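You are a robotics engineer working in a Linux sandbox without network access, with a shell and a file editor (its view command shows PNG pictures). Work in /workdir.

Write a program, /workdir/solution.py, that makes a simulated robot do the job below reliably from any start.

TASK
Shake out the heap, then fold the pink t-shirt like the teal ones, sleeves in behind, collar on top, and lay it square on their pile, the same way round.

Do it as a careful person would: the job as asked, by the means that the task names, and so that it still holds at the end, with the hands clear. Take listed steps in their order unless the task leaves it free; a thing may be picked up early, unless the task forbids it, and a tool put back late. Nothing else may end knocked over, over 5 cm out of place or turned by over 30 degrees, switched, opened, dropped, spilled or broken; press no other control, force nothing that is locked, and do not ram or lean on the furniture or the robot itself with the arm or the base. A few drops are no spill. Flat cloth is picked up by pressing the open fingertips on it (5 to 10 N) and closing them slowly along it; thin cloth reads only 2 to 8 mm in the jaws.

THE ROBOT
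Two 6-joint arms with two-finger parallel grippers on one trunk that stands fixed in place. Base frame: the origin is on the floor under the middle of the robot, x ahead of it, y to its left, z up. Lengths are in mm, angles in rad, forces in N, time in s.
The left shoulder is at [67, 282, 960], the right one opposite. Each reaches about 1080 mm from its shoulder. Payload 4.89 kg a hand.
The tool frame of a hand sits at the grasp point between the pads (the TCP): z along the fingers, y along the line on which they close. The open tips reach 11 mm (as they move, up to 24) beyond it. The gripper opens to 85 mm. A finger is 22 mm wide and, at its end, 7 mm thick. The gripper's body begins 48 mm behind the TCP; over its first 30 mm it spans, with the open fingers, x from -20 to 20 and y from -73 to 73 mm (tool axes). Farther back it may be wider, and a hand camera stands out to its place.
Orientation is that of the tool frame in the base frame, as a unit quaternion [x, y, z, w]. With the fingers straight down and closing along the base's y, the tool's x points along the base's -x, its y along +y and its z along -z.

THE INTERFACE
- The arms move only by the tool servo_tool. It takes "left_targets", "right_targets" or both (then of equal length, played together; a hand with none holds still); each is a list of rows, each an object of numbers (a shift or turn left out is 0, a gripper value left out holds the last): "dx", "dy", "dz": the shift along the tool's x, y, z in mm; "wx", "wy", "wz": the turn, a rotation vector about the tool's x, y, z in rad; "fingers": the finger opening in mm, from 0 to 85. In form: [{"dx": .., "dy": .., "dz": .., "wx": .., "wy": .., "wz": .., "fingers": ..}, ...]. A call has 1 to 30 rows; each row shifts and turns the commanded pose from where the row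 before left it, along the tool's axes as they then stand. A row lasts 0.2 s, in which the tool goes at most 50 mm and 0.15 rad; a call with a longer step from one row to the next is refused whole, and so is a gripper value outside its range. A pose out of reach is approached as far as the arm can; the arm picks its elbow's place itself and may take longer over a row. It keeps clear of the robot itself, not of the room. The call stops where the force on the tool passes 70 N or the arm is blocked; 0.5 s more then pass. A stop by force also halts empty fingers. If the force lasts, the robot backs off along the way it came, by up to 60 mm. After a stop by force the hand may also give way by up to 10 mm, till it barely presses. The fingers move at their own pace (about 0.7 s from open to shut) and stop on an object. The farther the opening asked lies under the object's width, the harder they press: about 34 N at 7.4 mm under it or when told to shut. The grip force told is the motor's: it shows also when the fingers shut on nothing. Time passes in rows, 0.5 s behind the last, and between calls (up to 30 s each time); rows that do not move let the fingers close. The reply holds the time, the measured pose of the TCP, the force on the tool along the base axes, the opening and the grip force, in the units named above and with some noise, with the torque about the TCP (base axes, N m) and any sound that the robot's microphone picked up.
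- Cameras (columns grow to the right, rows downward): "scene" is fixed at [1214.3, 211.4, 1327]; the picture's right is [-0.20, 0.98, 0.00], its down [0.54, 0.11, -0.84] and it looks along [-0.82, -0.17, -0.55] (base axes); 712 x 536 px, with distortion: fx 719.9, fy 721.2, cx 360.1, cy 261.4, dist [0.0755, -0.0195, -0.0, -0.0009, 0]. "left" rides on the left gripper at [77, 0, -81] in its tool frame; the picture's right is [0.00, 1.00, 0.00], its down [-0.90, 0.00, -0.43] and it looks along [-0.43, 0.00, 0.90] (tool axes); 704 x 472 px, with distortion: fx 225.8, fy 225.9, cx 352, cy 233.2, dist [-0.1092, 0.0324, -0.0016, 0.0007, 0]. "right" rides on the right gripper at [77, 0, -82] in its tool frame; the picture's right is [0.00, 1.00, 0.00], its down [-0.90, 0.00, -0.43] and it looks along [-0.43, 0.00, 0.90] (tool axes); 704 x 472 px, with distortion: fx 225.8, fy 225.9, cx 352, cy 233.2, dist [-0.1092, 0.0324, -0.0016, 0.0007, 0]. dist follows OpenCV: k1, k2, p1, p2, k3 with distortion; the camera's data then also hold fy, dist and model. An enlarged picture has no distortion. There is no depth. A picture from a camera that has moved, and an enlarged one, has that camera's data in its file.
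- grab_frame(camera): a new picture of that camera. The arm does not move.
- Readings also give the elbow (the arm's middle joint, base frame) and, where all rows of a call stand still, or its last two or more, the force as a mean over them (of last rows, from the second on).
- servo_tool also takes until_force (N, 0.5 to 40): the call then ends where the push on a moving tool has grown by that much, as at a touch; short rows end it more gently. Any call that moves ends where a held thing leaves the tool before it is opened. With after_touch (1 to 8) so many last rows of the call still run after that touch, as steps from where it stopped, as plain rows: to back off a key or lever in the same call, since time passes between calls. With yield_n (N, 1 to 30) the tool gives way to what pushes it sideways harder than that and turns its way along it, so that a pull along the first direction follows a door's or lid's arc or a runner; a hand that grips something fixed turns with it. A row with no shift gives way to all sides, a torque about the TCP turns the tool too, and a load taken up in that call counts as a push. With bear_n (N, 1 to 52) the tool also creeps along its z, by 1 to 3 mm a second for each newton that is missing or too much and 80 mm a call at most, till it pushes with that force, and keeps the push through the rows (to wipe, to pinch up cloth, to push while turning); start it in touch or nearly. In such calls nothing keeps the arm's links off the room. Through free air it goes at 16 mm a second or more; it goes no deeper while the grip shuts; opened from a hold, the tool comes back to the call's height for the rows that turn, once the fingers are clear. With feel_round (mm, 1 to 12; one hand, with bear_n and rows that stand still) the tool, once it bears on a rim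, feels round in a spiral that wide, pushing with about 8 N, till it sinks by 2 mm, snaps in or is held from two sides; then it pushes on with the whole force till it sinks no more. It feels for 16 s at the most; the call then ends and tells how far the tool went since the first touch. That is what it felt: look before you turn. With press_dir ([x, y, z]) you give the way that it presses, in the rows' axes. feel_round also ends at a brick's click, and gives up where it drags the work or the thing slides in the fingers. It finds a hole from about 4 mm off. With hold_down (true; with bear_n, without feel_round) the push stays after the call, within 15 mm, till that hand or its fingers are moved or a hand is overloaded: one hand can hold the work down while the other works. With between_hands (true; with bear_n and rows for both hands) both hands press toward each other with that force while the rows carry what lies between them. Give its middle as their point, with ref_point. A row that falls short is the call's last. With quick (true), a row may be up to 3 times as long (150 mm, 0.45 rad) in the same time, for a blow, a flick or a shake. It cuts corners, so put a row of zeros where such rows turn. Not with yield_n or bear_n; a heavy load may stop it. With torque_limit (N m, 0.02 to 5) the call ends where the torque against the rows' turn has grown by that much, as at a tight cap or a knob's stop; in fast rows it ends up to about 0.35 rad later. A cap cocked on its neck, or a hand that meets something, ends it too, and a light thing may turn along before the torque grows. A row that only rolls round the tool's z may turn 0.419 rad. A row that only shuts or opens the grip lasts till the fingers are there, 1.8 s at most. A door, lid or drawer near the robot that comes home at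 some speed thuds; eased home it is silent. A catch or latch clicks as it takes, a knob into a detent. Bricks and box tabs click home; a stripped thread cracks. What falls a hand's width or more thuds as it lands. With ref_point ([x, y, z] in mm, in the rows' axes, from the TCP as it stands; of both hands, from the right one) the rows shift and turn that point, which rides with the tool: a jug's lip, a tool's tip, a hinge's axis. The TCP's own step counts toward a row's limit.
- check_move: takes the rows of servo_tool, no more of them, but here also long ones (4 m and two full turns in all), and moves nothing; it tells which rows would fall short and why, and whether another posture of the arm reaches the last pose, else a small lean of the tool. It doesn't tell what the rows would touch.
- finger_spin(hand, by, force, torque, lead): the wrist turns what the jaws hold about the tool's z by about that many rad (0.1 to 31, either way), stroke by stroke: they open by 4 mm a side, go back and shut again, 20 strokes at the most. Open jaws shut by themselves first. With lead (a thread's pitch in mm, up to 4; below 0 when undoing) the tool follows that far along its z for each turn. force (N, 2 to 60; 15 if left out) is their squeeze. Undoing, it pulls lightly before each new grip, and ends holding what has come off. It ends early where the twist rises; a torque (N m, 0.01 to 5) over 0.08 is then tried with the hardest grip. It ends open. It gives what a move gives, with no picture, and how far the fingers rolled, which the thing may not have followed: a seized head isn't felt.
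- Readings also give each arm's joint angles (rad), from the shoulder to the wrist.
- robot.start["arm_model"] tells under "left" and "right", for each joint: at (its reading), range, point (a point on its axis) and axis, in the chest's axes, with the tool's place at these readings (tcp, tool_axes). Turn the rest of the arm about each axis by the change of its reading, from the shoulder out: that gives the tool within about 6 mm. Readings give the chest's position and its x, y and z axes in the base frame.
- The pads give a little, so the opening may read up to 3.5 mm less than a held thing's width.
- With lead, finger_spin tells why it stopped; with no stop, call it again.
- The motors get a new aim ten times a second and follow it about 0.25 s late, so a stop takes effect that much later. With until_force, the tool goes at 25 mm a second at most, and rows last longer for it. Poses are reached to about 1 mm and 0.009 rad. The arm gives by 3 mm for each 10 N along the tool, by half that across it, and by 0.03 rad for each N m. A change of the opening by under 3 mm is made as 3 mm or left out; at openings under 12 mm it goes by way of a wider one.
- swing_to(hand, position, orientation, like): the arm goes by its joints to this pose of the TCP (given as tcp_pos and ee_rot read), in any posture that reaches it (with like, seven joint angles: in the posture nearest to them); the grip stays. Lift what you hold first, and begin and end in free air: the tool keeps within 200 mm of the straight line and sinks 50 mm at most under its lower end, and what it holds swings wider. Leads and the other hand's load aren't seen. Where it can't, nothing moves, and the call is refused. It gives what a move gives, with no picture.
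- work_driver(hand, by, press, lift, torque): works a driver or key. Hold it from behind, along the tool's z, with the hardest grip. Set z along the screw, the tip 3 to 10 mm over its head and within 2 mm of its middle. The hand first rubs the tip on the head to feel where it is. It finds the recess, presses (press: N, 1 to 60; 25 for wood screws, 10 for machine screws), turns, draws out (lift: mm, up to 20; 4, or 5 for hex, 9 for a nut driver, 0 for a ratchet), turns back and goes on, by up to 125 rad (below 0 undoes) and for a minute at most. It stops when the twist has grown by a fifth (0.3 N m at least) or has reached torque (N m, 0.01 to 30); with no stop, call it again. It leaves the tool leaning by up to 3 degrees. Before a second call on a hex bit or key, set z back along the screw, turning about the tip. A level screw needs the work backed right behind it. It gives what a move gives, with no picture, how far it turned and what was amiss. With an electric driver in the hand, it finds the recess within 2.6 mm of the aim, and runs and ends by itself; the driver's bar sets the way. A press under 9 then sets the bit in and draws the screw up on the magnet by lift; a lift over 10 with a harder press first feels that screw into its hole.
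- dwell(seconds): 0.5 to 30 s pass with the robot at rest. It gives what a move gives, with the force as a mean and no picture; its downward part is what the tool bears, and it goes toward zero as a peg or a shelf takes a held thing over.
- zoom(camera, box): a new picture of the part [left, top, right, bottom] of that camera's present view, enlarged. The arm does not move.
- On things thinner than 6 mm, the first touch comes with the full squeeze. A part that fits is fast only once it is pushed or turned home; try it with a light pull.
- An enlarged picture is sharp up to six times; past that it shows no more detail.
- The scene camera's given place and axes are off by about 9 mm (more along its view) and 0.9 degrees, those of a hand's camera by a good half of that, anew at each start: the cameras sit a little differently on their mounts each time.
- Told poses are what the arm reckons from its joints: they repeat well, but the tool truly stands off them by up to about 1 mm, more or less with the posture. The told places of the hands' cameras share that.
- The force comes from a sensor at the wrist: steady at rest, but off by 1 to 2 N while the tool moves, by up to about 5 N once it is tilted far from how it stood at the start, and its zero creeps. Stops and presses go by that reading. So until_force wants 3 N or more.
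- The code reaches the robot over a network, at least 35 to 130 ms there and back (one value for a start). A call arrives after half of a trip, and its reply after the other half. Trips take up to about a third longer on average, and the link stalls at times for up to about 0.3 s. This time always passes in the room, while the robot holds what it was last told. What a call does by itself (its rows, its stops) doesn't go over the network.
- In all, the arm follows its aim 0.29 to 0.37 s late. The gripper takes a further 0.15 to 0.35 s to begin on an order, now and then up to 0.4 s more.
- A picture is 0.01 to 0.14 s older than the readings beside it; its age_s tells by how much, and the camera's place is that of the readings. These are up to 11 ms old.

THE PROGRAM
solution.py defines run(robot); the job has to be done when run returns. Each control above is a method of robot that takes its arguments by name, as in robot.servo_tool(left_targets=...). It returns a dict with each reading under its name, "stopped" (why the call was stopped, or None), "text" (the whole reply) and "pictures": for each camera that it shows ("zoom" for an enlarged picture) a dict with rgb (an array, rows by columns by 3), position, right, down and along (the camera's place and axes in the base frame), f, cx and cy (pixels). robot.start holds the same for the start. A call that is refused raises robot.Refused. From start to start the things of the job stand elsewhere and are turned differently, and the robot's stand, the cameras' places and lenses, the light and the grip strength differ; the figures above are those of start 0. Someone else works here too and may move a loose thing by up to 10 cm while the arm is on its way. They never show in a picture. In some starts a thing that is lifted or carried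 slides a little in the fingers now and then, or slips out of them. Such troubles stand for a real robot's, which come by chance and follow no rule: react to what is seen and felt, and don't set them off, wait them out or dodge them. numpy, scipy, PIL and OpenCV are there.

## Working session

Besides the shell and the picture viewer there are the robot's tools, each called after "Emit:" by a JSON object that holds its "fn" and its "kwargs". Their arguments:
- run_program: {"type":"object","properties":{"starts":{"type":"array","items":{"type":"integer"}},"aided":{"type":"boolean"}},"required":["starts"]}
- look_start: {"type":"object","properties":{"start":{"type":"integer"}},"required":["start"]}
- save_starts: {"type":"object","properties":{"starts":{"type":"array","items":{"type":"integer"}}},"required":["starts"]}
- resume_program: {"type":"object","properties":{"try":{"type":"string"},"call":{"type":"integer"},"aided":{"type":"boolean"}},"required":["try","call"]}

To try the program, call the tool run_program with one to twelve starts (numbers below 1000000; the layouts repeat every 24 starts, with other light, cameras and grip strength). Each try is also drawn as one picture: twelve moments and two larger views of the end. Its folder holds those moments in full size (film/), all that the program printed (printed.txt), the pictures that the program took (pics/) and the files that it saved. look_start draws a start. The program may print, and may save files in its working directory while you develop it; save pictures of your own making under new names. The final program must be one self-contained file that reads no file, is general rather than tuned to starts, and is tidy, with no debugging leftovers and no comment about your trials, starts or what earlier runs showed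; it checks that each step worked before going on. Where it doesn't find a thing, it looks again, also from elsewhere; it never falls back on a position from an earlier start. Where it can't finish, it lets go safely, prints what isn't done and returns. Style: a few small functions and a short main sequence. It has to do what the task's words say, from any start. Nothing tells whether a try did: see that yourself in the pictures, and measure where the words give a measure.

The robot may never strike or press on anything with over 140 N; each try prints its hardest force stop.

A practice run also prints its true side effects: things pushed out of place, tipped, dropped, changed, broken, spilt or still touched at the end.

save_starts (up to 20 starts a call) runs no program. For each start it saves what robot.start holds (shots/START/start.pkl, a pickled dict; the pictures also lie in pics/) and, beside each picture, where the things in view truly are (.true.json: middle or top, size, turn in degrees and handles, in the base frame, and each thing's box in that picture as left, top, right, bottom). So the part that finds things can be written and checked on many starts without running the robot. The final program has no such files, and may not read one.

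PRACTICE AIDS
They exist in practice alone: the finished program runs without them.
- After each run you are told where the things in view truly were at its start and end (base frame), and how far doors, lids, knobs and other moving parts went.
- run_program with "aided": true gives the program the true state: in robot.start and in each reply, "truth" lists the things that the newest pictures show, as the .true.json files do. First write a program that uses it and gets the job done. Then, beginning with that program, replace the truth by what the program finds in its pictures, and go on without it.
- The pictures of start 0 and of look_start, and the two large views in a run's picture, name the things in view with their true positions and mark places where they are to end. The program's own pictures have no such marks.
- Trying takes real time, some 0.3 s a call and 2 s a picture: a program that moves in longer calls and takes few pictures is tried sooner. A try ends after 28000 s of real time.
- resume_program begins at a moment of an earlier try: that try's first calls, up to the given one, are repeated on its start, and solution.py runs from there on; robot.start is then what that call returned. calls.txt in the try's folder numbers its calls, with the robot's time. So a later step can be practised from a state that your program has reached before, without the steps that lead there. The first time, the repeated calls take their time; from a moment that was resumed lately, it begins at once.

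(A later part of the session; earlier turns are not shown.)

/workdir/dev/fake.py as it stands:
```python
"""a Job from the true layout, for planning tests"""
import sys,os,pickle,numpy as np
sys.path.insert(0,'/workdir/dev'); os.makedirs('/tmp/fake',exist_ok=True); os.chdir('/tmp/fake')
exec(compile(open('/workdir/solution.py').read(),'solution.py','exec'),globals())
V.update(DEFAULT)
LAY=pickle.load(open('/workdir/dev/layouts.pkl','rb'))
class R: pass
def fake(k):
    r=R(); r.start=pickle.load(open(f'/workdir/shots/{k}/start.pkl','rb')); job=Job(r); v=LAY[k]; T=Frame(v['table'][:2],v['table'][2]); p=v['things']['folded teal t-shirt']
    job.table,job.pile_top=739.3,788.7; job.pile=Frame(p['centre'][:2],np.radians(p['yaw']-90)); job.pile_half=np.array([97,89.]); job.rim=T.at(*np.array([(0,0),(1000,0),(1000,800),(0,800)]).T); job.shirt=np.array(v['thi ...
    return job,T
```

View /tmp/m.png

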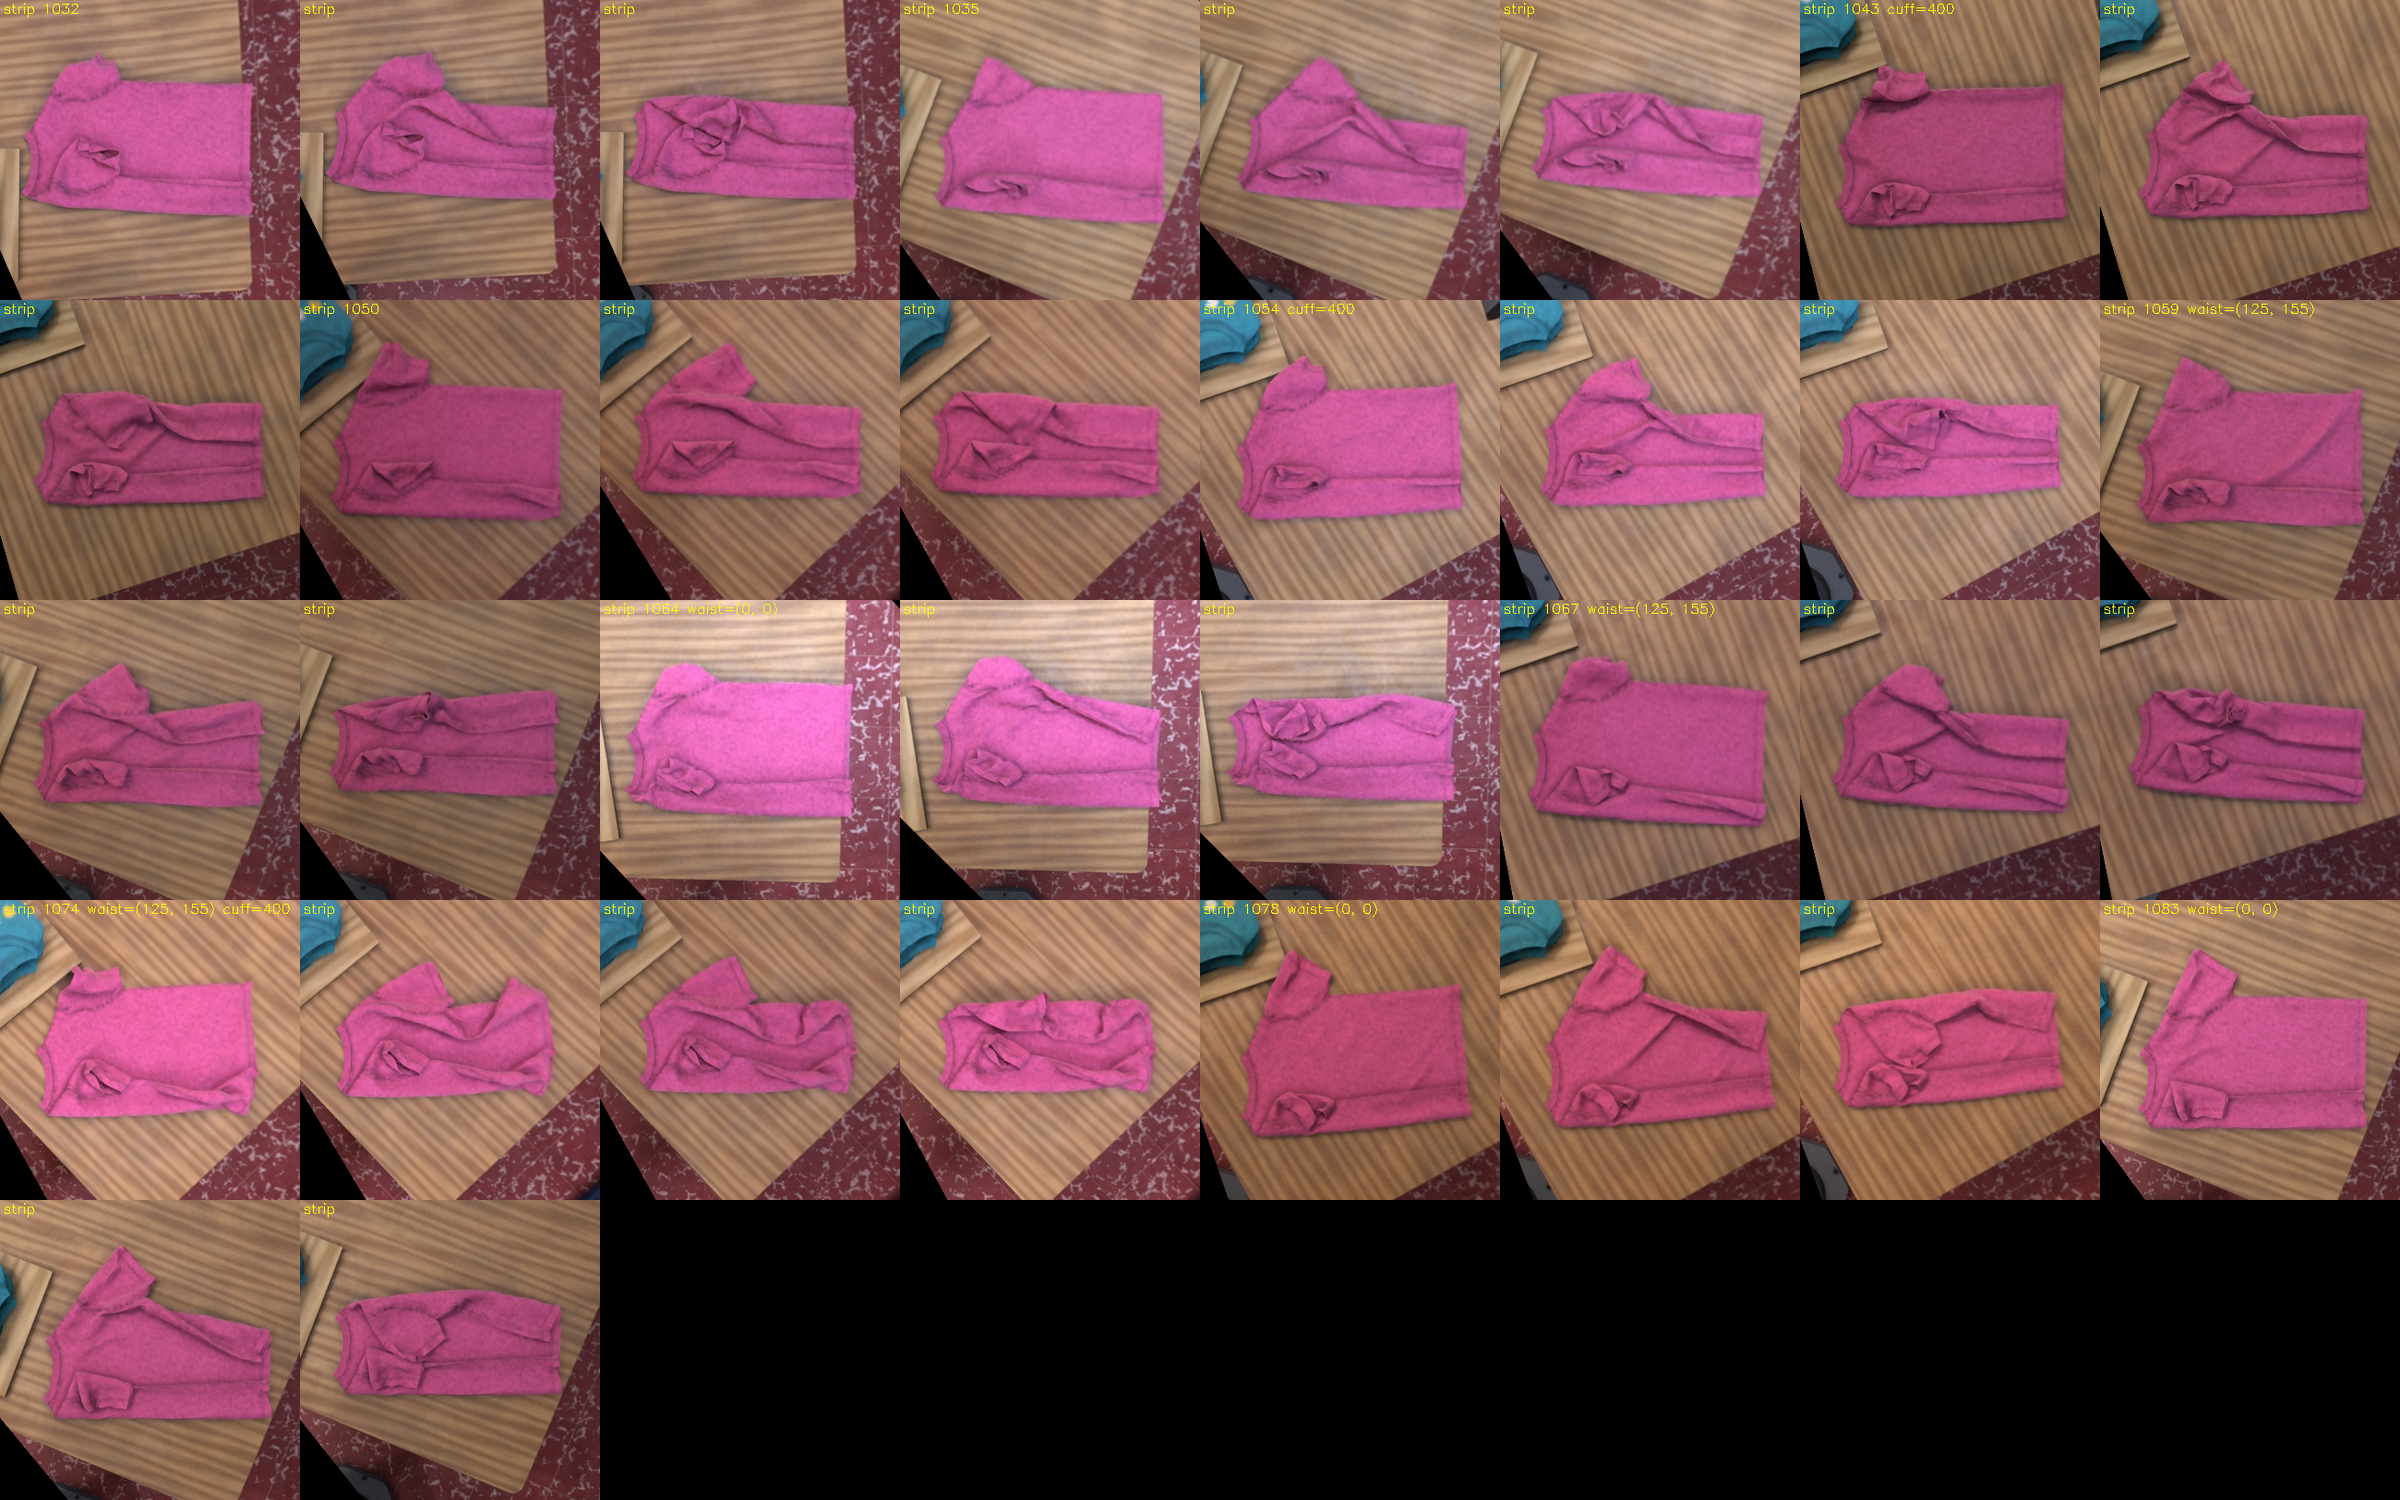

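```bash
cd /workdir; sed -n 44,54p runs/017_start1040/calls.txt | cut -c1-700; cat src/a_core.py; cat src/z_dbg.py
```

```text
44 68.3 s servo_tool
45 69.1 s servo_tool
46 72.6 s servo_tool
47 74.4 s servo_tool
48 75.5 s servo_tool
49 76.3 s servo_tool
50 77.2 s servo_tool
51 78.0 s servo_tool
52 79.7 s servo_tool
53 80.6 s servo_tool
54 82.5 s servo_tool
"""Shakes out the pink T-shirt, folds it like the teal ones and lays it on their pile.

Lengths are in mm and angles in rad, in the robot's base frame.
"""
import contextlib
import heapq
import itertools

import cv2
import numpy as np
from scipy import ndimage
from scipy.spatial.transform import Rotation

HANDS = ("left", "right")
OTHER = {"left": "right", "right": "left"}
SIDES = (1, -1)                             # left and right
UP = np.array([0.0, 0.0, 1.0])

UPPER_ARM, FOREARM, WRIST_SIDE, WRIST_AHEAD, TOOL = 425.0, 392.0, 134.0, 100.0, 242.0
TIP = 24.5                                  # shut fingertips beyond the TCP
CAMERA = np.array([77.0, 0.0, -81.0])       # in the tool frame
VIEW = [150, 0, 550, 290]                   # the part of a hand's picture that the fingers leave free

HOVER = 130.0                               # empty hands travel this high over the table
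HOLDING = 0.35                              # least opening with cloth in the jaws
LENGTH, BODY, SLEEVE = 395.0, 150.0, 235.0  # room that the open shirt needs: length and half widths
BOARD = 44.0                                # room left round the pile for its board


class Trouble(Exception):
    """A step did not work."""


class OutOfReach(Trouble):
    """The cloth cannot be taken where it lies."""


# ---------------------------------------------------------------- geometry

def norm(v):
    return np.linalg.norm(v, axis=-1)


def unit(v):
    return np.asarray(v, float) / np.maximum(norm(v), 1e-9)[..., None]


def heading(angle):
    return np.stack([np.cos(angle), np.sin(angle)], -1)


def bearing(v):
    return np.arctan2(v[..., 1], v[..., 0])


def across(v):
    """The level direction a quarter turn to the left of v."""
    return np.stack([-v[..., 1], v[..., 0]], -1)


def wrap(angle):
    return (angle + np.pi) % (2 * np.pi) - np.pi


def midway(values):
    return (values.min(0) + values.max(0)) / 2


class Frame:
    """Level coordinates: along a bearing from an origin, and aside to its left."""

    def __init__(self, origin, angle):
        self.origin, self.angle = np.asarray(origin, float), float(angle)
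        self.axes = np.array([heading(angle), across(heading(angle))])

    def at(self, along, aside=0.0):
        return self.origin + np.stack(np.broadcast_arrays(along, aside), -1) @ self.axes

    def of(self, points):
        return (points - self.origin) @ self.axes.T


# ---------------------------------------------------------------- arms

def tool_axes(pose):
    """A pose is the place of the shut fingertips, a yaw, and a level vector by which the fingers lean."""
    pose = np.asarray(pose, float)
    flat = pose.reshape(-1, 6)
    lean = Rotation.from_rotvec(np.c_[flat[:, 5], -flat[:, 4], np.zeros(len(flat))])
    turn = lean * Rotation.from_rotvec(np.outer(flat[:, 3], UP))
    return (turn.as_matrix() * [-1, 1, -1]).reshape(*pose.shape[:-1], 3, 3)


def moved(pose, level=(0, 0), up=0.0, lean=(0, 0)):
    return pose + np.r_[level, up, 0, lean]


class Arm:
    """Where an arm's links are at a pose, with the elbow up."""

    def __init__(self, start, hand):
        self.base = np.add(start["chest position"], start["arm_model"][hand]["point"][0])
        self.inward = -np.sign(self.base[1])

    def distance(self, point):
        return norm(point[..., :2] - self.base[:2])

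    def azimuth(self, point):
        side = np.arcsin(WRIST_SIDE / np.maximum(self.distance(point), WRIST_SIDE))
        return bearing(point[..., :2] - self.base[:2]) - self.inward * side

    def upright(self, place, height):
        return np.r_[place, height, self.azimuth(place), 0, 0]

    def swing(self, a, b, count):
        """Poses from a to b, round the arm's base."""
        poses = np.linspace(a, b, count)
        offsets = np.array([a[:2], b[:2]]) - self.base[:2]
        radii, angles = np.linspace(*norm(offsets), count), np.linspace(*bearing(offsets), count)
        poses[:, :2] = self.base[:2] + radii[:, None] * heading(angles)
        return poses

    def links(self, pose):
        """Returns the room to the nearest limit of the joints (mm) and spheres (x, y, z, r) round the links."""
        axes = tool_axes(pose)
        fingers = axes[..., 2]
        tcp = pose[..., :3] - TIP * fingers
        wrist = tcp - TOOL * fingers
        azimuth = self.azimuth(wrist)
        out = np.stack([np.cos(azimuth), np.sin(azimuth), 0 * azimuth], -1)
        pitch = np.cross(UP, out)
        side, ahead = self.inward * pitch, unit(np.cross(fingers, pitch))
        knuckle = wrist - WRIST_AHEAD * ahead
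        span = knuckle - WRIST_SIDE * side - self.base
        cosine = (UPPER_ARM ** 2 + norm(span) ** 2 - FOREARM ** 2) / (2 * UPPER_ARM * norm(span))
        rise = np.arctan2(span[..., 2], (span * out).sum(-1)) + np.arccos(np.clip(cosine, -1, 1))
        elbow = self.base + UPPER_ARM * (np.cos(rise)[..., None] * out + np.sin(rise)[..., None] * UP)
        roll = np.arctan2((axes[..., 1] * ahead).sum(-1), -(axes[..., 0] * ahead).sum(-1))
        room = np.min([UPPER_ARM + FOREARM - 12 - norm(span), (span * out).sum(-1) - 170,
                       200 * (2.95 - np.abs(roll)), 200 * (3.3 - np.abs(pose[..., 3] - azimuth))], axis=0)
        jaws, body = axes[..., 1], tcp - 65 * fingers
        parts = [(self.base + WRIST_SIDE * side, elbow + WRIST_SIDE * side, 5, 65),
                 (elbow, self.base + span, 6, 52),
                 (knuckle - 70 * side, knuckle - 15 * ahead, 2, 50),
                 (wrist + 10 * ahead, tcp - 110 * fingers, 4, 48),
                 (wrist - 25 * fingers, tcp + axes @ CAMERA, 2, np.array([48, 30])),
                 (body - 42 * jaws, body + 42 * jaws, 2, 28)]
        spheres = [np.concatenate([a + t * (b - a), np.full(a.shape[:-1] + (1,), r)], -1)
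                   for a, b, n, radii in parts for t, r in zip(np.linspace(0, 1, n), np.broadcast_to(radii, n))]
        return room, np.stack(spheres, -2)


def gap(a, b):
    """Least distance between two sets of spheres."""
    p, q = a[..., :3], b[..., :3]
    squares = (p * p).sum(-1)[..., :, None] + (q * q).sum(-1)[..., None, :] - 2 * p @ q.swapaxes(-1, -2)
    return (np.sqrt(np.abs(squares)) - a[..., :, None, 3] - b[..., None, :, 3]).min((-1, -2))


class Rig:
    """Moves the hands through poses in the base frame and keeps the newest readings."""

    def __init__(self, robot):
        self.robot, self.reading = robot, robot.start
        self.arm = {hand: Arm(robot.start, hand) for hand in HANDS}
        self.pose = {hand: self.measured(hand) for hand in HANDS}

    def measured(self, hand):
        axes = Rotation.from_quat(self.reading[hand + "_ee_rot"]).as_matrix()
        tcp, fingers = np.array(self.reading[hand + "_tcp_pos"]), axes[:, 2]
        pose = np.r_[tcp + TIP * fingers, 0.0, unit(fingers[:2]) * np.arccos(np.clip(-fingers[2], -1, 1))]
        upright = tool_axes(pose).T @ axes
        azimuth = self.arm[hand].azimuth(tcp - TOOL * fingers)
        pose[3] = azimuth + wrap(-np.arctan2(upright[1, 0], upright[0, 0]) - azimuth)
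        return pose

    def holds(self, hand):
        return self.reading[hand + "_gripper_width"] >= HOLDING

    def push(self, hand):
        return self.reading[hand + "_ft_force"][2]

    def paths(self, ways, step, turn=0.14):
        """Equally many poses for each hand, from where it is through its waypoints, in short enough steps."""
        ways = {hand: np.vstack([self.pose[hand], way]) for hand, way in ways.items()}
        legs = np.array([np.diff(way, axis=0) for way in ways.values()])
        rows = np.maximum((norm(legs[..., :3]) + TIP * norm(legs[..., 4:])) / step, norm(legs[..., 3:]) / turn)
        counts = np.ceil(rows.max(0) + 1e-6).astype(int)
        return {hand: np.vstack([np.linspace(a, b, n + 1)[1:] for a, b, n in zip(way, way[1:], counts)])
                for hand, way in ways.items()}

    def play(self, paths, fingers=None, **options):
        """Plays equally long lists of poses, one row each. Tells whether the hands got to their ends."""
        rows = {}
        for hand, path in paths.items():
            poses = np.vstack([self.pose[hand], path])
            axes = tool_axes(poses)
            shift = np.einsum("nij,ni->nj", axes[:-1], np.diff(poses[:, :3] - TIP * axes[..., 2], axis=0))
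            turn = Rotation.from_matrix(axes[:-1].transpose(0, 2, 1) @ axes[1:]).as_rotvec()
            grip = {} if fingers is None else {"fingers": float(fingers)}
            rows[hand] = [dict(zip(("dx", "dy", "dz", "wx", "wy", "wz"), row), **grip)
                          for row in np.c_[shift, turn].tolist()]
        for first in range(0, len(path), 30):
            targets = {hand + "_targets": rows[hand][first:first + 30] for hand in rows}
            self.reading = self.robot.servo_tool(**targets, **options)
            aims = {hand: np.array(path[first:first + 30][-1]) for hand, path in paths.items()}
            now = {hand: self.measured(hand) for hand in paths}
            if self.reading["stopped"] or any(norm(now[hand][:3] - aims[hand][:3]) > 12 for hand in paths):
                self.pose.update(now)
                return False
            self.pose.update(aims)
        return True

    def go(self, ways, step=45.0, **options):
        return self.play(self.paths(ways, step), **options)

    def dash(self, ways, **options):
        return self.play(self.paths(ways, 140.0, 0.42), quick=True, **options)


# ======== debugging wrapper
import time as _t, os as _os, pickle as _pk, traceback as _tb
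DEFAULT=dict(waist=(90,120),cuff=275,tow=85)
M=dict(waist=(125,155)); H=dict(waist=(0,0)); C=dict(cuff=400)
VARIANTS={k:dict(DEFAULT,**v) for k,v in {1040:C,1043:C,1054:C,1059:M,1067:M,1074:M|C,1064:H,1078:H,1083:H}.items()}
_log=open('log.txt','w')
def LOG(*a): _log.write(' '.join(map(str,a))+'\n'); _log.flush()
class Spy:
    def __init__(s,robot): s._r=robot; s.start=robot.start; s.Refused=robot.Refused; s.n=0
    def __getattr__(s,name):
        def f(**kw):
            t=_t.time(); r=getattr(s._r,name)(**kw); s.n+=1
            if name=='servo_tool':
                hs=[h for h in('left','right') if h+'_targets' in kw]
                LOG(s.n,'t',r['clock'],'dt%.0f'%(_t.time()-t),'rows',len(kw[hs[0]+'_targets']),*[f"{h[0]}:{r[h+'_tcp_pos']} F{r[h+'_ft_force']} w{r[h+'_gripper_width']} g{r[h+'_finger_force']}" for h in hs],(r['stopped'] or '')[:150],*[l[:200] for l in r['text'].split('\n') if l.split(':')[0] not in r and 'joints allow' not in l and not l.startswith('stopped')])
            else: LOG(s.n,name,kw)
            return r
        return f
def _wrap(owner,name,after=None,before=None):
    get,put=(owner.__getitem__,owner.__setitem__) if isinstance(owner,dict) else (lambda n:getattr(owner,n),lambda n,v:setattr(owner,n,v))
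    old=get(name)
    def new(*a,**k):
        if before: before(*a,**k)
        try: r=old(*a,**k)
        except Trouble as e: LOG('TROUBLE in',name,':',e); raise
        if after: after(r,*a,**k)
        return r
    put(name,new)
_S={'tag':'start'}
def _pic(r,job,hand,wide=False):
    q=dict(r); q['rgb']=cv2.imencode('.png',r['rgb'])[1]; _pk.dump(q,open(f'p{job.robot.n:03d}_{"wide" if wide else "zoom"}.pkl','wb'))
def _looked(r,job,place,colour,height):
    LOG('LOOK',_S['tag'] if colour=='pink' else 'pile',job.robot.n,'at',*np.int32(midway(r.outline) if height<job.table+30 else job.pile.origin if job.pile else place),int(height)-2,'%.3f'%((_S['lane'].angle if 'lane' in _S and height<job.table+30 else job.pile.angle if job.pile else np.pi/2)-np.pi/2),'area',int(r.area),'print',len(r.print),job.eye)
_wrap(Job,'picture',_pic); _wrap(Job,'look',_looked)
_wrap(Job,'search',lambda r,*a:LOG('search',r))
_wrap(Job,'calibrate',lambda r,job,hand,*a:LOG('shift',hand,np.round(job.camera_shift[hand],1)))
_wrap(Job,'feel',lambda r,*a,**k:LOG('felt %.1f'%r))
_wrap(Job,'look_at_pile',lambda r,job,p:LOG('PILE',np.round(job.pile.origin,1),'%.1f'%np.degrees(job.pile.angle),np.round(2*job.pile_half)))
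_wrap(Job,'explore',lambda r,job:LOG('RIM',np.int32(job.rim).tolist()))
_wrap(Job,'travel')
_wrap(Move,'pinch',before=lambda m:LOG('MOVE cost %.1f'%m.cost,[(h[0],np.int32(w[2,:2]).tolist(),np.int32(w[-2,:2]).tolist(),'lean%.1f'%norm(w[2,4:]),'twist%.2f'%(wrap(2*(w[2,3]-t.bearings[0]+(0 if t.crosswise else np.pi/2)))/2)) for (h,w),t in zip(m.ways.items(),m.tracks)]))
_wrap(Move,'carry'); _wrap(Move,'stretch',lambda r,m,*a:LOG('span %.0f'%norm(m.rig.pose['left'][:2]-m.rig.pose['right'][:2])))
_G=globals()
_wrap(_G,'route',lambda r,*a:len(r)>2 and LOG('route legs',len(r)-1))
_wrap(_G,'shaking_lane',lambda r,job,*a:(_S.update(first=r),LOG('FIRST',np.int32(r.origin),'rel %.0f'%np.degrees(r.angle-job.pile.angle))))
_wrap(_G,'folding_lane',lambda r,job:(_S.update(lane=r),LOG('LANE',np.int32(r.origin),'%.0f'%np.degrees(r.angle),'rel %.0f'%np.degrees(r.angle-job.pile.angle))))
_wrap(Shape,'__init__',lambda r,s,*a:LOG('measure',np.int32(s.frame.origin),'%.1f'%np.degrees(s.frame.angle),'L %.0f W %.0f all %.0f'%(s.length,s.width,np.ptp(s.aside)),'open'*bool(s.open_hem),'flat'*bool(s.flat)))
def _dist(r,job): LOG('DISTURBED' if r else 'undisturbed')
def _gl(r,job): _S.setdefault('gl',[]).append(r); g=_S['gl'][-2:]; ch=g[0].masks['wood']&r.masks['pink']|g[0].masks['pink']&r.masks['wood']; LOG('glance pink',int(r.masks['pink'].sum()*9),'changed',int(r.shrunk(ch&(job.on_table(r.places)>0)&(np.minimum(g[0].hsv[...,2],r.hsv[...,2])>120),6).sum()*9))
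_wrap(Job,'glance',_gl); _wrap(Job,'disturbed',_dist)
for _n in('open_out','fold','check_pile'): _wrap(_G,_n)
for _n,_tag in dict(shake_out='laid',spread='flat',fold_sides='strip',fold_in_half='half').items():
    _wrap(_G,_n,before=lambda *a,_n=_n,_tag=_tag,**k:(LOG('STEP',_n),_S.update(tag=_tag)))
_wrap(_G,'lay_on_pile',lambda *a,**k:_S.update(tag='placed'),lambda *a,**k:(LOG('STEP lay_on_pile'),_S.update(tag='again')))
_run=run
V={}
def run(robot):
    k=int(_os.getcwd().split('start')[-1].split('_')[0]); V.update(VARIANTS.get(k,DEFAULT)); LOG('variant',*[f'{a}={b}' for a,b in V.items() if b!=DEFAULT[a]])
    try: _run(Spy(robot))
    except Exception: LOG(_tb.format_exc()); raise
    LOG('END')
```

```bash
cd /workdir; cat src/b_plan.py; cat src/c_see.py
```

```text
# ---------------------------------------------------------------- choosing postures and routes

TILTS = [(0, 0)] + [(tilt, side) for tilt in (0.2, 0.4, 0.6, 0.8, 1.0) for side in range(12)]
LEANS = np.array([tilt * heading(side * np.pi / 6) for tilt, side in TILTS])     # ahead and left of the yaw
LEVEL = np.array([side % 6 == 0 and tilt < 0.9 for tilt, side in TILTS])         # both fingertips equally high
BENDS = np.square(LEANS[:, None] - LEANS).sum(-1)
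OUT_OF_REACH = 100.0                                                             # cost of a way that can't be gone


def shortfall(margin):
    """Cost of a margin in mm: none from 30 mm on, prohibitive under zero."""
    return np.square(np.maximum(30 - margin, 0) / 30) + np.where(margin < 0, OUT_OF_REACH, 0)


def cheapest(costs):
    """The run of leans, one for each stop, with the least cost. The lean stays while a hand picks up or lets go."""
    total, back = costs[0], []
    for index, cost in enumerate(costs[1:], 1):
        options = total + (2 if 2 < index < len(costs) - 1 else 1e4) * BENDS
        back.append(options.argmin(1))
        total = options.min(1) + cost
    run = [total.argmin()]
    for choice in back[::-1]:
        run.append(choice[run[-1]])
    return total.min(), np.array(run[::-1])


class Way:
    """One hand's stops (x, y, z, yaw) with every lean that it might take at them.

    They are: above the cloth, on it open, on it shut, those of the carry, and above the last of these.
    """

    def __init__(self, arm, stops, floor, penalty):
        ahead = heading(stops[:, 3:])
        leans = LEANS[:, :1] * ahead + LEANS[:, 1:] * across(ahead)
        self.arm, self.poses = arm, np.concatenate([stops[:, None].repeat(len(LEANS), 1), leans], -1)
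        room, self.spheres = arm.links(self.poses)
        clearance = (self.spheres[..., 2] - self.spheres[..., 3] - floor(self.spheres[..., :2])).min(-1)
        self.costs = 0.6 * np.square(LEANS).sum(-1) + shortfall(room) + shortfall(2 * clearance - 10)
        self.costs[1] = np.where(LEVEL, self.costs[1] + penalty, np.inf)
        self.cost, self.run = cheapest(self.costs)

    def chosen(self, values, run):
        return values[np.arange(len(values)), run]

    def beside(self, other, other_run):
        """The cost of both ways and this one's leans, given the other's."""
        distance = gap(self.spheres, other.chosen(other.spheres, other_run)[:, None])
        cost, run = cheapest(self.costs + shortfall(distance))
        return cost + other.chosen(other.costs, other_run).sum(), run


def postures(ways):
    """The cost and the poses of the best of the ways that are offered for one hand or for each of two."""
    best = np.inf, ()
    for choice in sorted(itertools.product(*ways), key=lambda choice: sum(way.cost for way in choice))[:8]:
        cost, runs = sum(way.cost for way in choice), [way.run for way in choice]
        if cost >= best[0]:
            break
        if len(choice) == 2:
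            for turn in (0, 1, 0):
                cost, runs[turn] = choice[turn].beside(choice[1 - turn], runs[1 - turn])
        poses = [way.chosen(way.poses, run) for way, run in zip(choice, runs)]
        rooms, spheres = zip(*(way.arm.links(np.linspace(own[:-1], own[1:], 5)) for way, own in zip(choice, poses)))
        cost += shortfall(8 + min(np.min(rooms), gap(*spheres).min() if len(choice) == 2 else np.inf))
        if cost < best[0]:
            best = cost, poses
    return best


def detours(arm, pose):
    """Poses drawn back, swung outward or raised from a given one."""
    offset = pose[:2] - arm.base[:2]
    for back, outward, up in ((220, 0, 40), (0, 0.4, 0), (250, 0.6, 120), (60, 0, 220)):
        place = arm.base[:2] + max(norm(offset) - back, 430) * heading(bearing(offset) - arm.inward * outward)
        upright = arm.upright(place, pose[2] + up)
        upright[3] += np.clip(pose[3] - arm.azimuth(pose), -2.4, 2.4)
        yield upright if back else np.r_[upright[:4], Frame((0, 0), -arm.inward * outward).at(*pose[4:])]


def route(arms, starts, goals, margin):
    """The quickest list of poses for both hands by which they get to their goals and keep clear of each other."""
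    nodes = [np.array([starts[hand], goals[hand], *detours(arms[hand], starts[hand]),
                       *detours(arms[hand], goals[hand])]) for hand in HANDS]
    rows = [np.maximum(norm(n[:, None, :3] - n[:, :3]) / 130, norm(n[:, None, 3:] - n[:, 3:]) / 0.4) for n in nodes]
    links = [arms[hand].links(np.array([[arms[hand].swing(a, b, 25) for b in own] for a in own]))
             for hand, own in zip(HANDS, nodes)]
    (left_room, left), (right_room, right) = links
    least_gap = min(margin, *(gap(left[i, i, 0], right[i, i, 0]) - 2 for i in (0, 1)))
    usable = [room.min(-1) > min(0, room[0, 0, 0], room[1, 1, 0]) - 4 for room in (left_room, right_room)]
    queue, done = [(0.0, 0.0, [(0, 0)])], set()
    while queue:
        _, cost, steps = heapq.heappop(queue)
        (i, j), (before_i, before_j) = steps[-1], steps[-2:][0]
        if (i, j) in done or gap(left[before_i, i], right[before_j, j]).min() < least_gap:
            continue
        if (i, j) == (1, 1):
            return [{"left": nodes[0][i], "right": nodes[1][j]} for i, j in steps]
        done.add((i, j))
        for k, m in itertools.product(np.flatnonzero(usable[0][i]), np.flatnonzero(usable[1][j])):
            total = cost + 2 + max(rows[0][i, k], rows[1][j, m]) + 0.2 * (rows[0][i, k] + rows[1][j, m])
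            heapq.heappush(queue, (total + max(rows[0][k, 1], rows[1][m, 1]), total, steps + [(k, m)]))
    raise Trouble("the arms find no way round each other")


# ---------------------------------------------------------------- seeing

def project(picture, points):
    """Pixel columns and rows of points in the base frame; -1 for those far out of view."""
    offset = np.asarray(points, np.float32) - np.float32(picture["position"])
    depth = np.maximum(offset @ np.float32(picture["along"]), 1e-3)
    x, y = (np.clip(offset @ np.float32(picture[axis]) / depth, -3, 3) for axis in ("right", "down"))
    k1, k2, p1, p2, k3 = (float(k) for k in picture.get("dist", np.zeros(5)))
    r2 = x * x + y * y
    gain = 1 + r2 * (k1 + r2 * (k2 + r2 * k3))
    column = picture["cx"] + picture["f"] * (x * gain + 2 * p1 * x * y + p2 * (r2 + 2 * x * x))
    row = picture["cy"] + picture.get("fy", picture["f"]) * (y * gain + 2 * p2 * x * y + p1 * (r2 + 2 * y * y))
    return np.where(r2 < 6, column, -1).astype(np.float32), np.where(r2 < 6, row, -1).astype(np.float32)


class TopView:
    """A picture redrawn as seen from straight above on a level plane, with masks of its colours."""

    def __init__(self, picture, middle, height, half=360.0, cell=1.5):
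        self.origin, self.cell = np.asarray(middle, float) - half, cell
        steps = np.arange(0, 2 * half, cell)
        self.places = np.stack(np.meshgrid(steps, steps), -1) + self.origin
        points = np.concatenate([self.places, np.full(self.places.shape[:2] + (1,), height)], -1)
        rgb = cv2.remap(np.ascontiguousarray(picture["rgb"]), *project(picture, points), cv2.INTER_LINEAR)
        self.seen = rgb.any(-1)
        smooth = cv2.GaussianBlur(rgb, (0, 0), 0.8).astype(np.float32)
        self.hsv = cv2.cvtColor(smooth, cv2.COLOR_RGB2HSV)
        woody = self.coloured(10, 50, 0.15, 70)
        if woody.mean() > 0.005:            # the table top tells the light's colour and strength
            smooth *= np.float32([180, 142, 114]) / np.median(smooth[woody], axis=0)
            self.hsv = cv2.cvtColor(smooth, cv2.COLOR_RGB2HSV)
        self.masks = {"wood": self.coloured(10, 50, 0.18, 80), "teal": self.coloured(165, 212, 0.3, 50),
                      "pink": self.coloured(290, 340, 0.3, 25) | self.coloured(290, 346, 0.3, 165)}

    def coloured(self, low, high, least_saturation, least_value):
        hue, saturation, value = cv2.split(self.hsv)
        return (hue > low) & (hue < high) & (saturation > least_saturation) & (value > least_value)

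    def confine(self, inside):
        """Given how far each cell lies inside the table's rim: any pink counts there, beyond it only a bright one."""
        self.masks["pink"] = ((inside > 15) & self.coloured(290, 355, 0.3, 25)
                              | (inside > -70) & self.coloured(290, 343, 0.3, 150))

    def disc(self, radius):
        return cv2.getStructuringElement(cv2.MORPH_ELLIPSE, (2 * int(radius / self.cell) + 1,) * 2)

    def shrunk(self, mask, by):
        return cv2.erode(mask.astype(np.uint8), self.disc(by), borderValue=0) > 0

    def blob(self, mask, grain=4.0):
        """The largest patch of a mask, without specks and holes."""
        labels, count = ndimage.label(cv2.morphologyEx(mask.astype(np.uint8), cv2.MORPH_OPEN, self.disc(grain)))
        if not count:
            return mask & False
        return ndimage.binary_fill_holes(labels == 1 + np.argmax(np.bincount(labels.ravel())[1:]))

    def outline(self, mask):
        contours = cv2.findContours(mask.astype(np.uint8), cv2.RETR_EXTERNAL, cv2.CHAIN_APPROX_NONE)[0]
        return max(contours, key=len)[:, 0] * self.cell + self.origin


class Patch:
    """The largest thing of one colour in a view."""

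    def __init__(self, view, colour, where=True):
        mask = view.blob(view.masks[colour] & where)
        self.points, self.area = view.places[mask], mask.sum() * view.cell ** 2
        if self.area < 5000:
            raise Trouble(f"nothing {colour} is in view")
        self.middle, self.outline = self.points.mean(0), view.outline(mask)
        self.whole = not (mask & ~view.shrunk(view.seen, 5)).any()
        self.print = view.places[view.shrunk(mask, 8) & view.shrunk(~view.masks[colour], 2)]
        self.shows_print = len(self.print) * view.cell ** 2 > 200

    def extent(self, angle):
        """The frame in the middle of the rectangle round it at a given bearing, and its half sides."""
        frame = Frame((0, 0), angle)
        local = frame.of(self.outline)
        return Frame(frame.at(*midway(local)), angle), np.ptp(local, axis=0) / 2

    def box(self, near):
        """The least rectangle round it at about a given bearing."""
        return min(map(self.extent, near + np.radians(np.arange(-45, 45, 0.5))), key=lambda box: box[1].prod())

    def folded_box(self):
        """The rectangle round a folded shirt, heading away from the collar.

        The print runs across the chest, and the sloping shoulders leave the collar's end emptier than the fold's.
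        """
        if not self.shows_print:
            raise Trouble("no print shows on the folded shirt")
        frame, half = self.extent(bearing(np.linalg.eigh(np.cov(self.print.T))[1][:, 0]))
        along = frame.of(self.points)[:, 0]
        turned = (along < 25 - half[0]).sum() > (along > half[0] - 25).sum()
        return Frame(frame.origin, frame.angle + np.pi * turned), half


def sighting(pictures):
    """The level at which the pictures agree best on the pink and the teal, and where these are at that level."""
    best = 0.6, None
    for level in range(550, 1000, 15):
        views = [TopView(picture, (750, 100), level, half=850, cell=9) for picture in pictures]
        seen, score, places = sum(view.seen * 1 for view in views), 0.0, []
        for colour in ("pink", "teal"):
            votes = sum(view.masks[colour] * 1 for view in views)
            mask = views[0].blob(votes >= 2, 18)
            if mask.sum() * views[0].cell ** 2 > 8000:
                places.append(np.average(views[0].places[mask], axis=0, weights=votes[mask]))
                near = norm(views[0].places - places[-1]) < 300
                score += (votes * (votes - 1))[mask].sum() / (votes * (seen - 1))[near].sum()
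        if len(places) == 2 and score > best[0]:
            best = score, (level, *places)
    return best[1]
```

```bash
cd /workdir; cat dev/mock.py | head -80; cat dev/lanes.py; cat runs/017_start1040/printed.txt | tail -30 | cut -c1-300
```

```text
"""Kinematic dry run with drawn pictures."""
import sys,pickle,os,numpy as np,time,cv2,re
from scipy.spatial.transform import Rotation
L=pickle.load(open('/workdir/dev/layouts.pkl','rb'))
sym=lambda P:np.array(P+[(s,-y) for s,y in P[::-1]],float)
class Mock:
    class Refused(Exception): pass
    def __init__(s,k,G):
        s.G=G; s.v=L[k%24]; s.start=pickle.load(open(f'/workdir/shots/{k%24}/start.pkl','rb')); s.r={a:b for a,b in s.start.items() if a!='pictures'}; s.t=0; s.rng=np.random.default_rng(k)
        t=s.v['table']; F=G['Frame']; s.T=F(t[:2],t[2]); p=s.v['things']['folded teal t-shirt']; s.P=F(p['centre'][:2],np.radians(p['yaw']-90)); s.sides=set(); s.first=1; s.mingap=99; s.minroom=99
        s.j=s.rng.normal(0,1,3)*[6,6,.025]*(k>=24)
    def reply(s,**k): return dict(s.r,clock=round(s.t,1),stopped=None,text='',pictures={})|k
    def floor(s,p): return 790 if (np.abs(s.P.of(p[:2]))<95).all() else 740
    def servo_tool(s,quick=False,until_force=None,**kw):
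        stop=None; n=max(map(len,kw.values())); assert 0<n<=30 and len({len(v) for v in kw.values()})==1
        rig=s.G['Rig'](s); 
        for i in range(n):
            for h in('left','right'):
                if h+'_targets' not in kw: continue
                row=kw[h+'_targets'][i]; p=np.array(s.r[h+'_tcp_pos']); R=Rotation.from_quat(s.r[h+'_ee_rot'])
                d=np.array([row.get(k,0) for k in('dx','dy','dz')]); w=np.array([row.get(k,0) for k in('wx','wy','wz')])
                assert np.linalg.norm(d)<=50*(1+2*quick)+1e-6 and np.linalg.norm(w)<=.15*(1+2*quick)+1e-6,(d,w,quick)
                p=p+R.apply(d); R=R*Rotation.from_rotvec(w)
                if until_force and p[2]-24.5<s.floor(p): p[2]=s.floor(p)+24.5; stop='force'
                if until_force and len(kw)==2 and i==1: stop='force'
                if 'fingers' in row: s.r[h+'_gripper_width']=max(row['fingers'],3 if p[2]<775 else 0)
                s.r[h+'_tcp_pos']=np.round(p,2).tolist(); s.r[h+'_ee_rot']=R.as_quat().tolist(); s.r[h+'_ft_force']=[0,0,7.*(p[2]+R.apply([0,0,24.5])[2]<745)]
            rig.reading=s.r; (r1,a),(r2,b)=(rig.arm[h].links(rig.measured(h)) for h in('left','right')); g=s.G['gap'](a,b)
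            s.mingap=min(s.mingap,g); s.minroom=min(s.minroom,r1,r2)
            if g<-5 or min(r1,r2)<-8: s.G['LOG']('VIOLATION gap %.0f room %.0f %.0f'%(g,r1,r2))
            s.t+=.4 if until_force else .2
            if stop: break
        s.t+=.7; return s.reply(stopped=stop)
    def shirt(s):
        S=s.G['_S']; tag=S['tag']
        if tag=='start':
            t=s.v['things']['pink t-shirt']; C=np.array(t['own_corners'])[:,:2]; c=np.array(t['centre'][:2]); e=s.G['across'](s.G['unit'](C[3]-C[2]))
            return np.array([C[2],c+e*85,C[3],c-e*85]),742
        lane=S['first' if tag=='laid' else 'lane']; f=s.G['Frame'](lane.at(*s.j[:2]),lane.angle+s.j[2])
        if tag=='placed': return s.P.at(*sym([(-95,88),(95,88)]).T),798
        P={'laid':[(75,140),(250,148),(265,225),(300,225)],'flat':[(0,148),(230,150),(240,190),(300,225),(355,140),(395,45)],'strip':[(0,88),(368,88),(395,45)],'half':[(-5,88),(187,88)]}[{'again':'half'}.get(tag,tag)]
        if tag=='strip':
            s.sides.add(s.t)
            if len(s.sides)<2: return f.at(*np.array(P+[(a,-b) for a,b in [(0,148),(230,150),(240,190),(300,225),(355,140),(395,45)][::-1]],float).T*[[1],[s.first]]),742
        return f.at(*sym(P).T),742
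    def render(s,h,box):
        R=Rotation.from_quat(s.r[h+'_ee_rot']).as_matrix(); k=1.76 if box else 1
        p=dict(position=np.array(s.r[h+'_tcp_pos'])+R@[77,0,-81],right=R@[0,1,0],down=R@[-.903,0,-.43],along=R@[-.43,0,.903],f=226*k,cx=(352-150*bool(box))*k,cy=233*k)
        H,W=(510,704) if box else (472,704); v,u=np.mgrid[:H,:W]; D=((u-p['cx'])/p['f'])[...,None]*p['right']+((v-p['cy'])/p['f'])[...,None]*p['down']+p['along']
        hit=lambda z:p['position'][:2]+D[...,:2]*((z-p['position'][2])/np.minimum(D[...,2:],-1e-3))
        im=np.zeros((H,W,3),'u1')+np.uint8([120,50,60]); t=s.T.of(hit(740)); im[(t>0).all(-1)&(t<(1000,800)).all(-1)]=(180,142,114)
        def paint(P,z,col):
            o=P.min(0)-2; m=cv2.fillPoly(np.zeros((700,700),'u1'),[np.int32(P-o)],1); q=np.float32(hit(z)-o); im[cv2.remap(m,q[...,0],q[...,1],cv2.INTER_NEAREST)>0]=col
        P,z=s.shirt(); paint(s.P.at(*sym([(-97,45),(-75,88),(97,88)]).T),776,(50,130,160)); paint(s.P.at(*np.array([(-18,-65),(-18,65),(-2,65),(-2,-65)]).T),776,(240,240,240)); paint(P,z,(210,80,150))
        if s.G['_S']['tag'] in('half','placed','again'): paint(s.G['Frame'](P.mean(0),s.G['bearing'](P[1]-P[0])).at(*np.array([(-18,-60),(-18,60),(-2,60),(-2,-60)]).T),z,(240,240,240))
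        return dict(p,rgb=im)
    def grab_frame(s,camera): return s.reply(pictures={camera:s.start['pictures']['scene'] if camera=='scene' else s.render(camera,None)})
    def zoom(s,camera,box): return s.reply(pictures={'zoom':s.render(camera,box)})
def one(k):
    os.makedirs(f'/tmp/mock/0_start{k}',exist_ok=True); os.chdir(f'/tmp/mock/0_start{k}')
    G={}; exec(compile(open('/workdir/solution.py').read(),'solution.py','exec'),G)
    m=Mock(k,G); t0=time.time(); G['print']=lambda *a:G['LOG']('PRINT',*a)
    try: G['run'](m)
    except Exception as e: G['LOG']('PRINT exception',repr(e))
    log=open('log.txt').read().split('\n'); lane=G['_S'].get('lane')
    return f"{k} {k%24} sim {m.t:.0f} cpu {time.time()-t0:.0f} gap {m.mingap:.0f} room {m.minroom:.0f} lane vu{lane and np.int32(m.T.of(lane.origin))} {lane and np.degrees(lane.angle-m.T.angle)-90:.0f} first {np.int32(m.T.of(G['_S']['first'].origin))} {np.degrees(G['_S']['first'].angle-m.T.angle)-90:.0f} "+' '.join(l.split()[2]+''.join(re.findall(r"\('(.)'",l)) for l in log if l.startswith('MOVE'))+' '+' '.join(l for l in log if l.startswith(('TROUBLE','PRINT','two-hand'))) if lane else f'{k} '+' '.join(log[-2:])
if __name__=='__main__':
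    from multiprocessing import Pool
    with Pool(2) as P:
        for r in P.imap(one,[int(a) for a in sys.argv[1:]]): print(r,flush=True)
import sys; exec(open('/workdir/dev/fake.py').read())
def one(k):
    job,T=fake(k); lane=folding_lane(job); c=lambda m:'%5.1f'%min(m.cost,999)
    near=min(SIDES,key=lambda s:job.on_table(lane.at(290,200*s))); room=200+job.on_table(lane.at(290,200*near))
    o=f'L{k:<2d} vu {np.int32(T.of(lane.origin))} rel {np.degrees(lane.angle-job.pile.angle):3.0f} room {room:3.0f} board {job.off_board(lane.at(390,np.array([-75,0,75]))).min():3.0f} spread{c(spreading(job,lane,lane.at(75,np.array([140,-140]))))}'
    for s in(near,-near):
        pts=[(38,s*146),(280,s*195)]; o+=' | side'+''.join(c(turning_in(job,lane,q,u))+' ' for q in(pts,pts[1:]) for u in(175,150,135))
    o+=' | half'+c(halving(job,lane,[(370,66*s) for s in SIDES],390)); P=Frame(lane.at(95),lane.angle)
    return o+' | tow'+c(towing(job,P,97,(58,-58)))+c(towing(job,P,97))
from multiprocessing import Pool
with Pool(2) as P:
    for r in P.imap(one,[int(a) for a in sys.argv[1:]] or range(24)): print(r,flush=True)
Not done: the shirt is not shaken out flat
```

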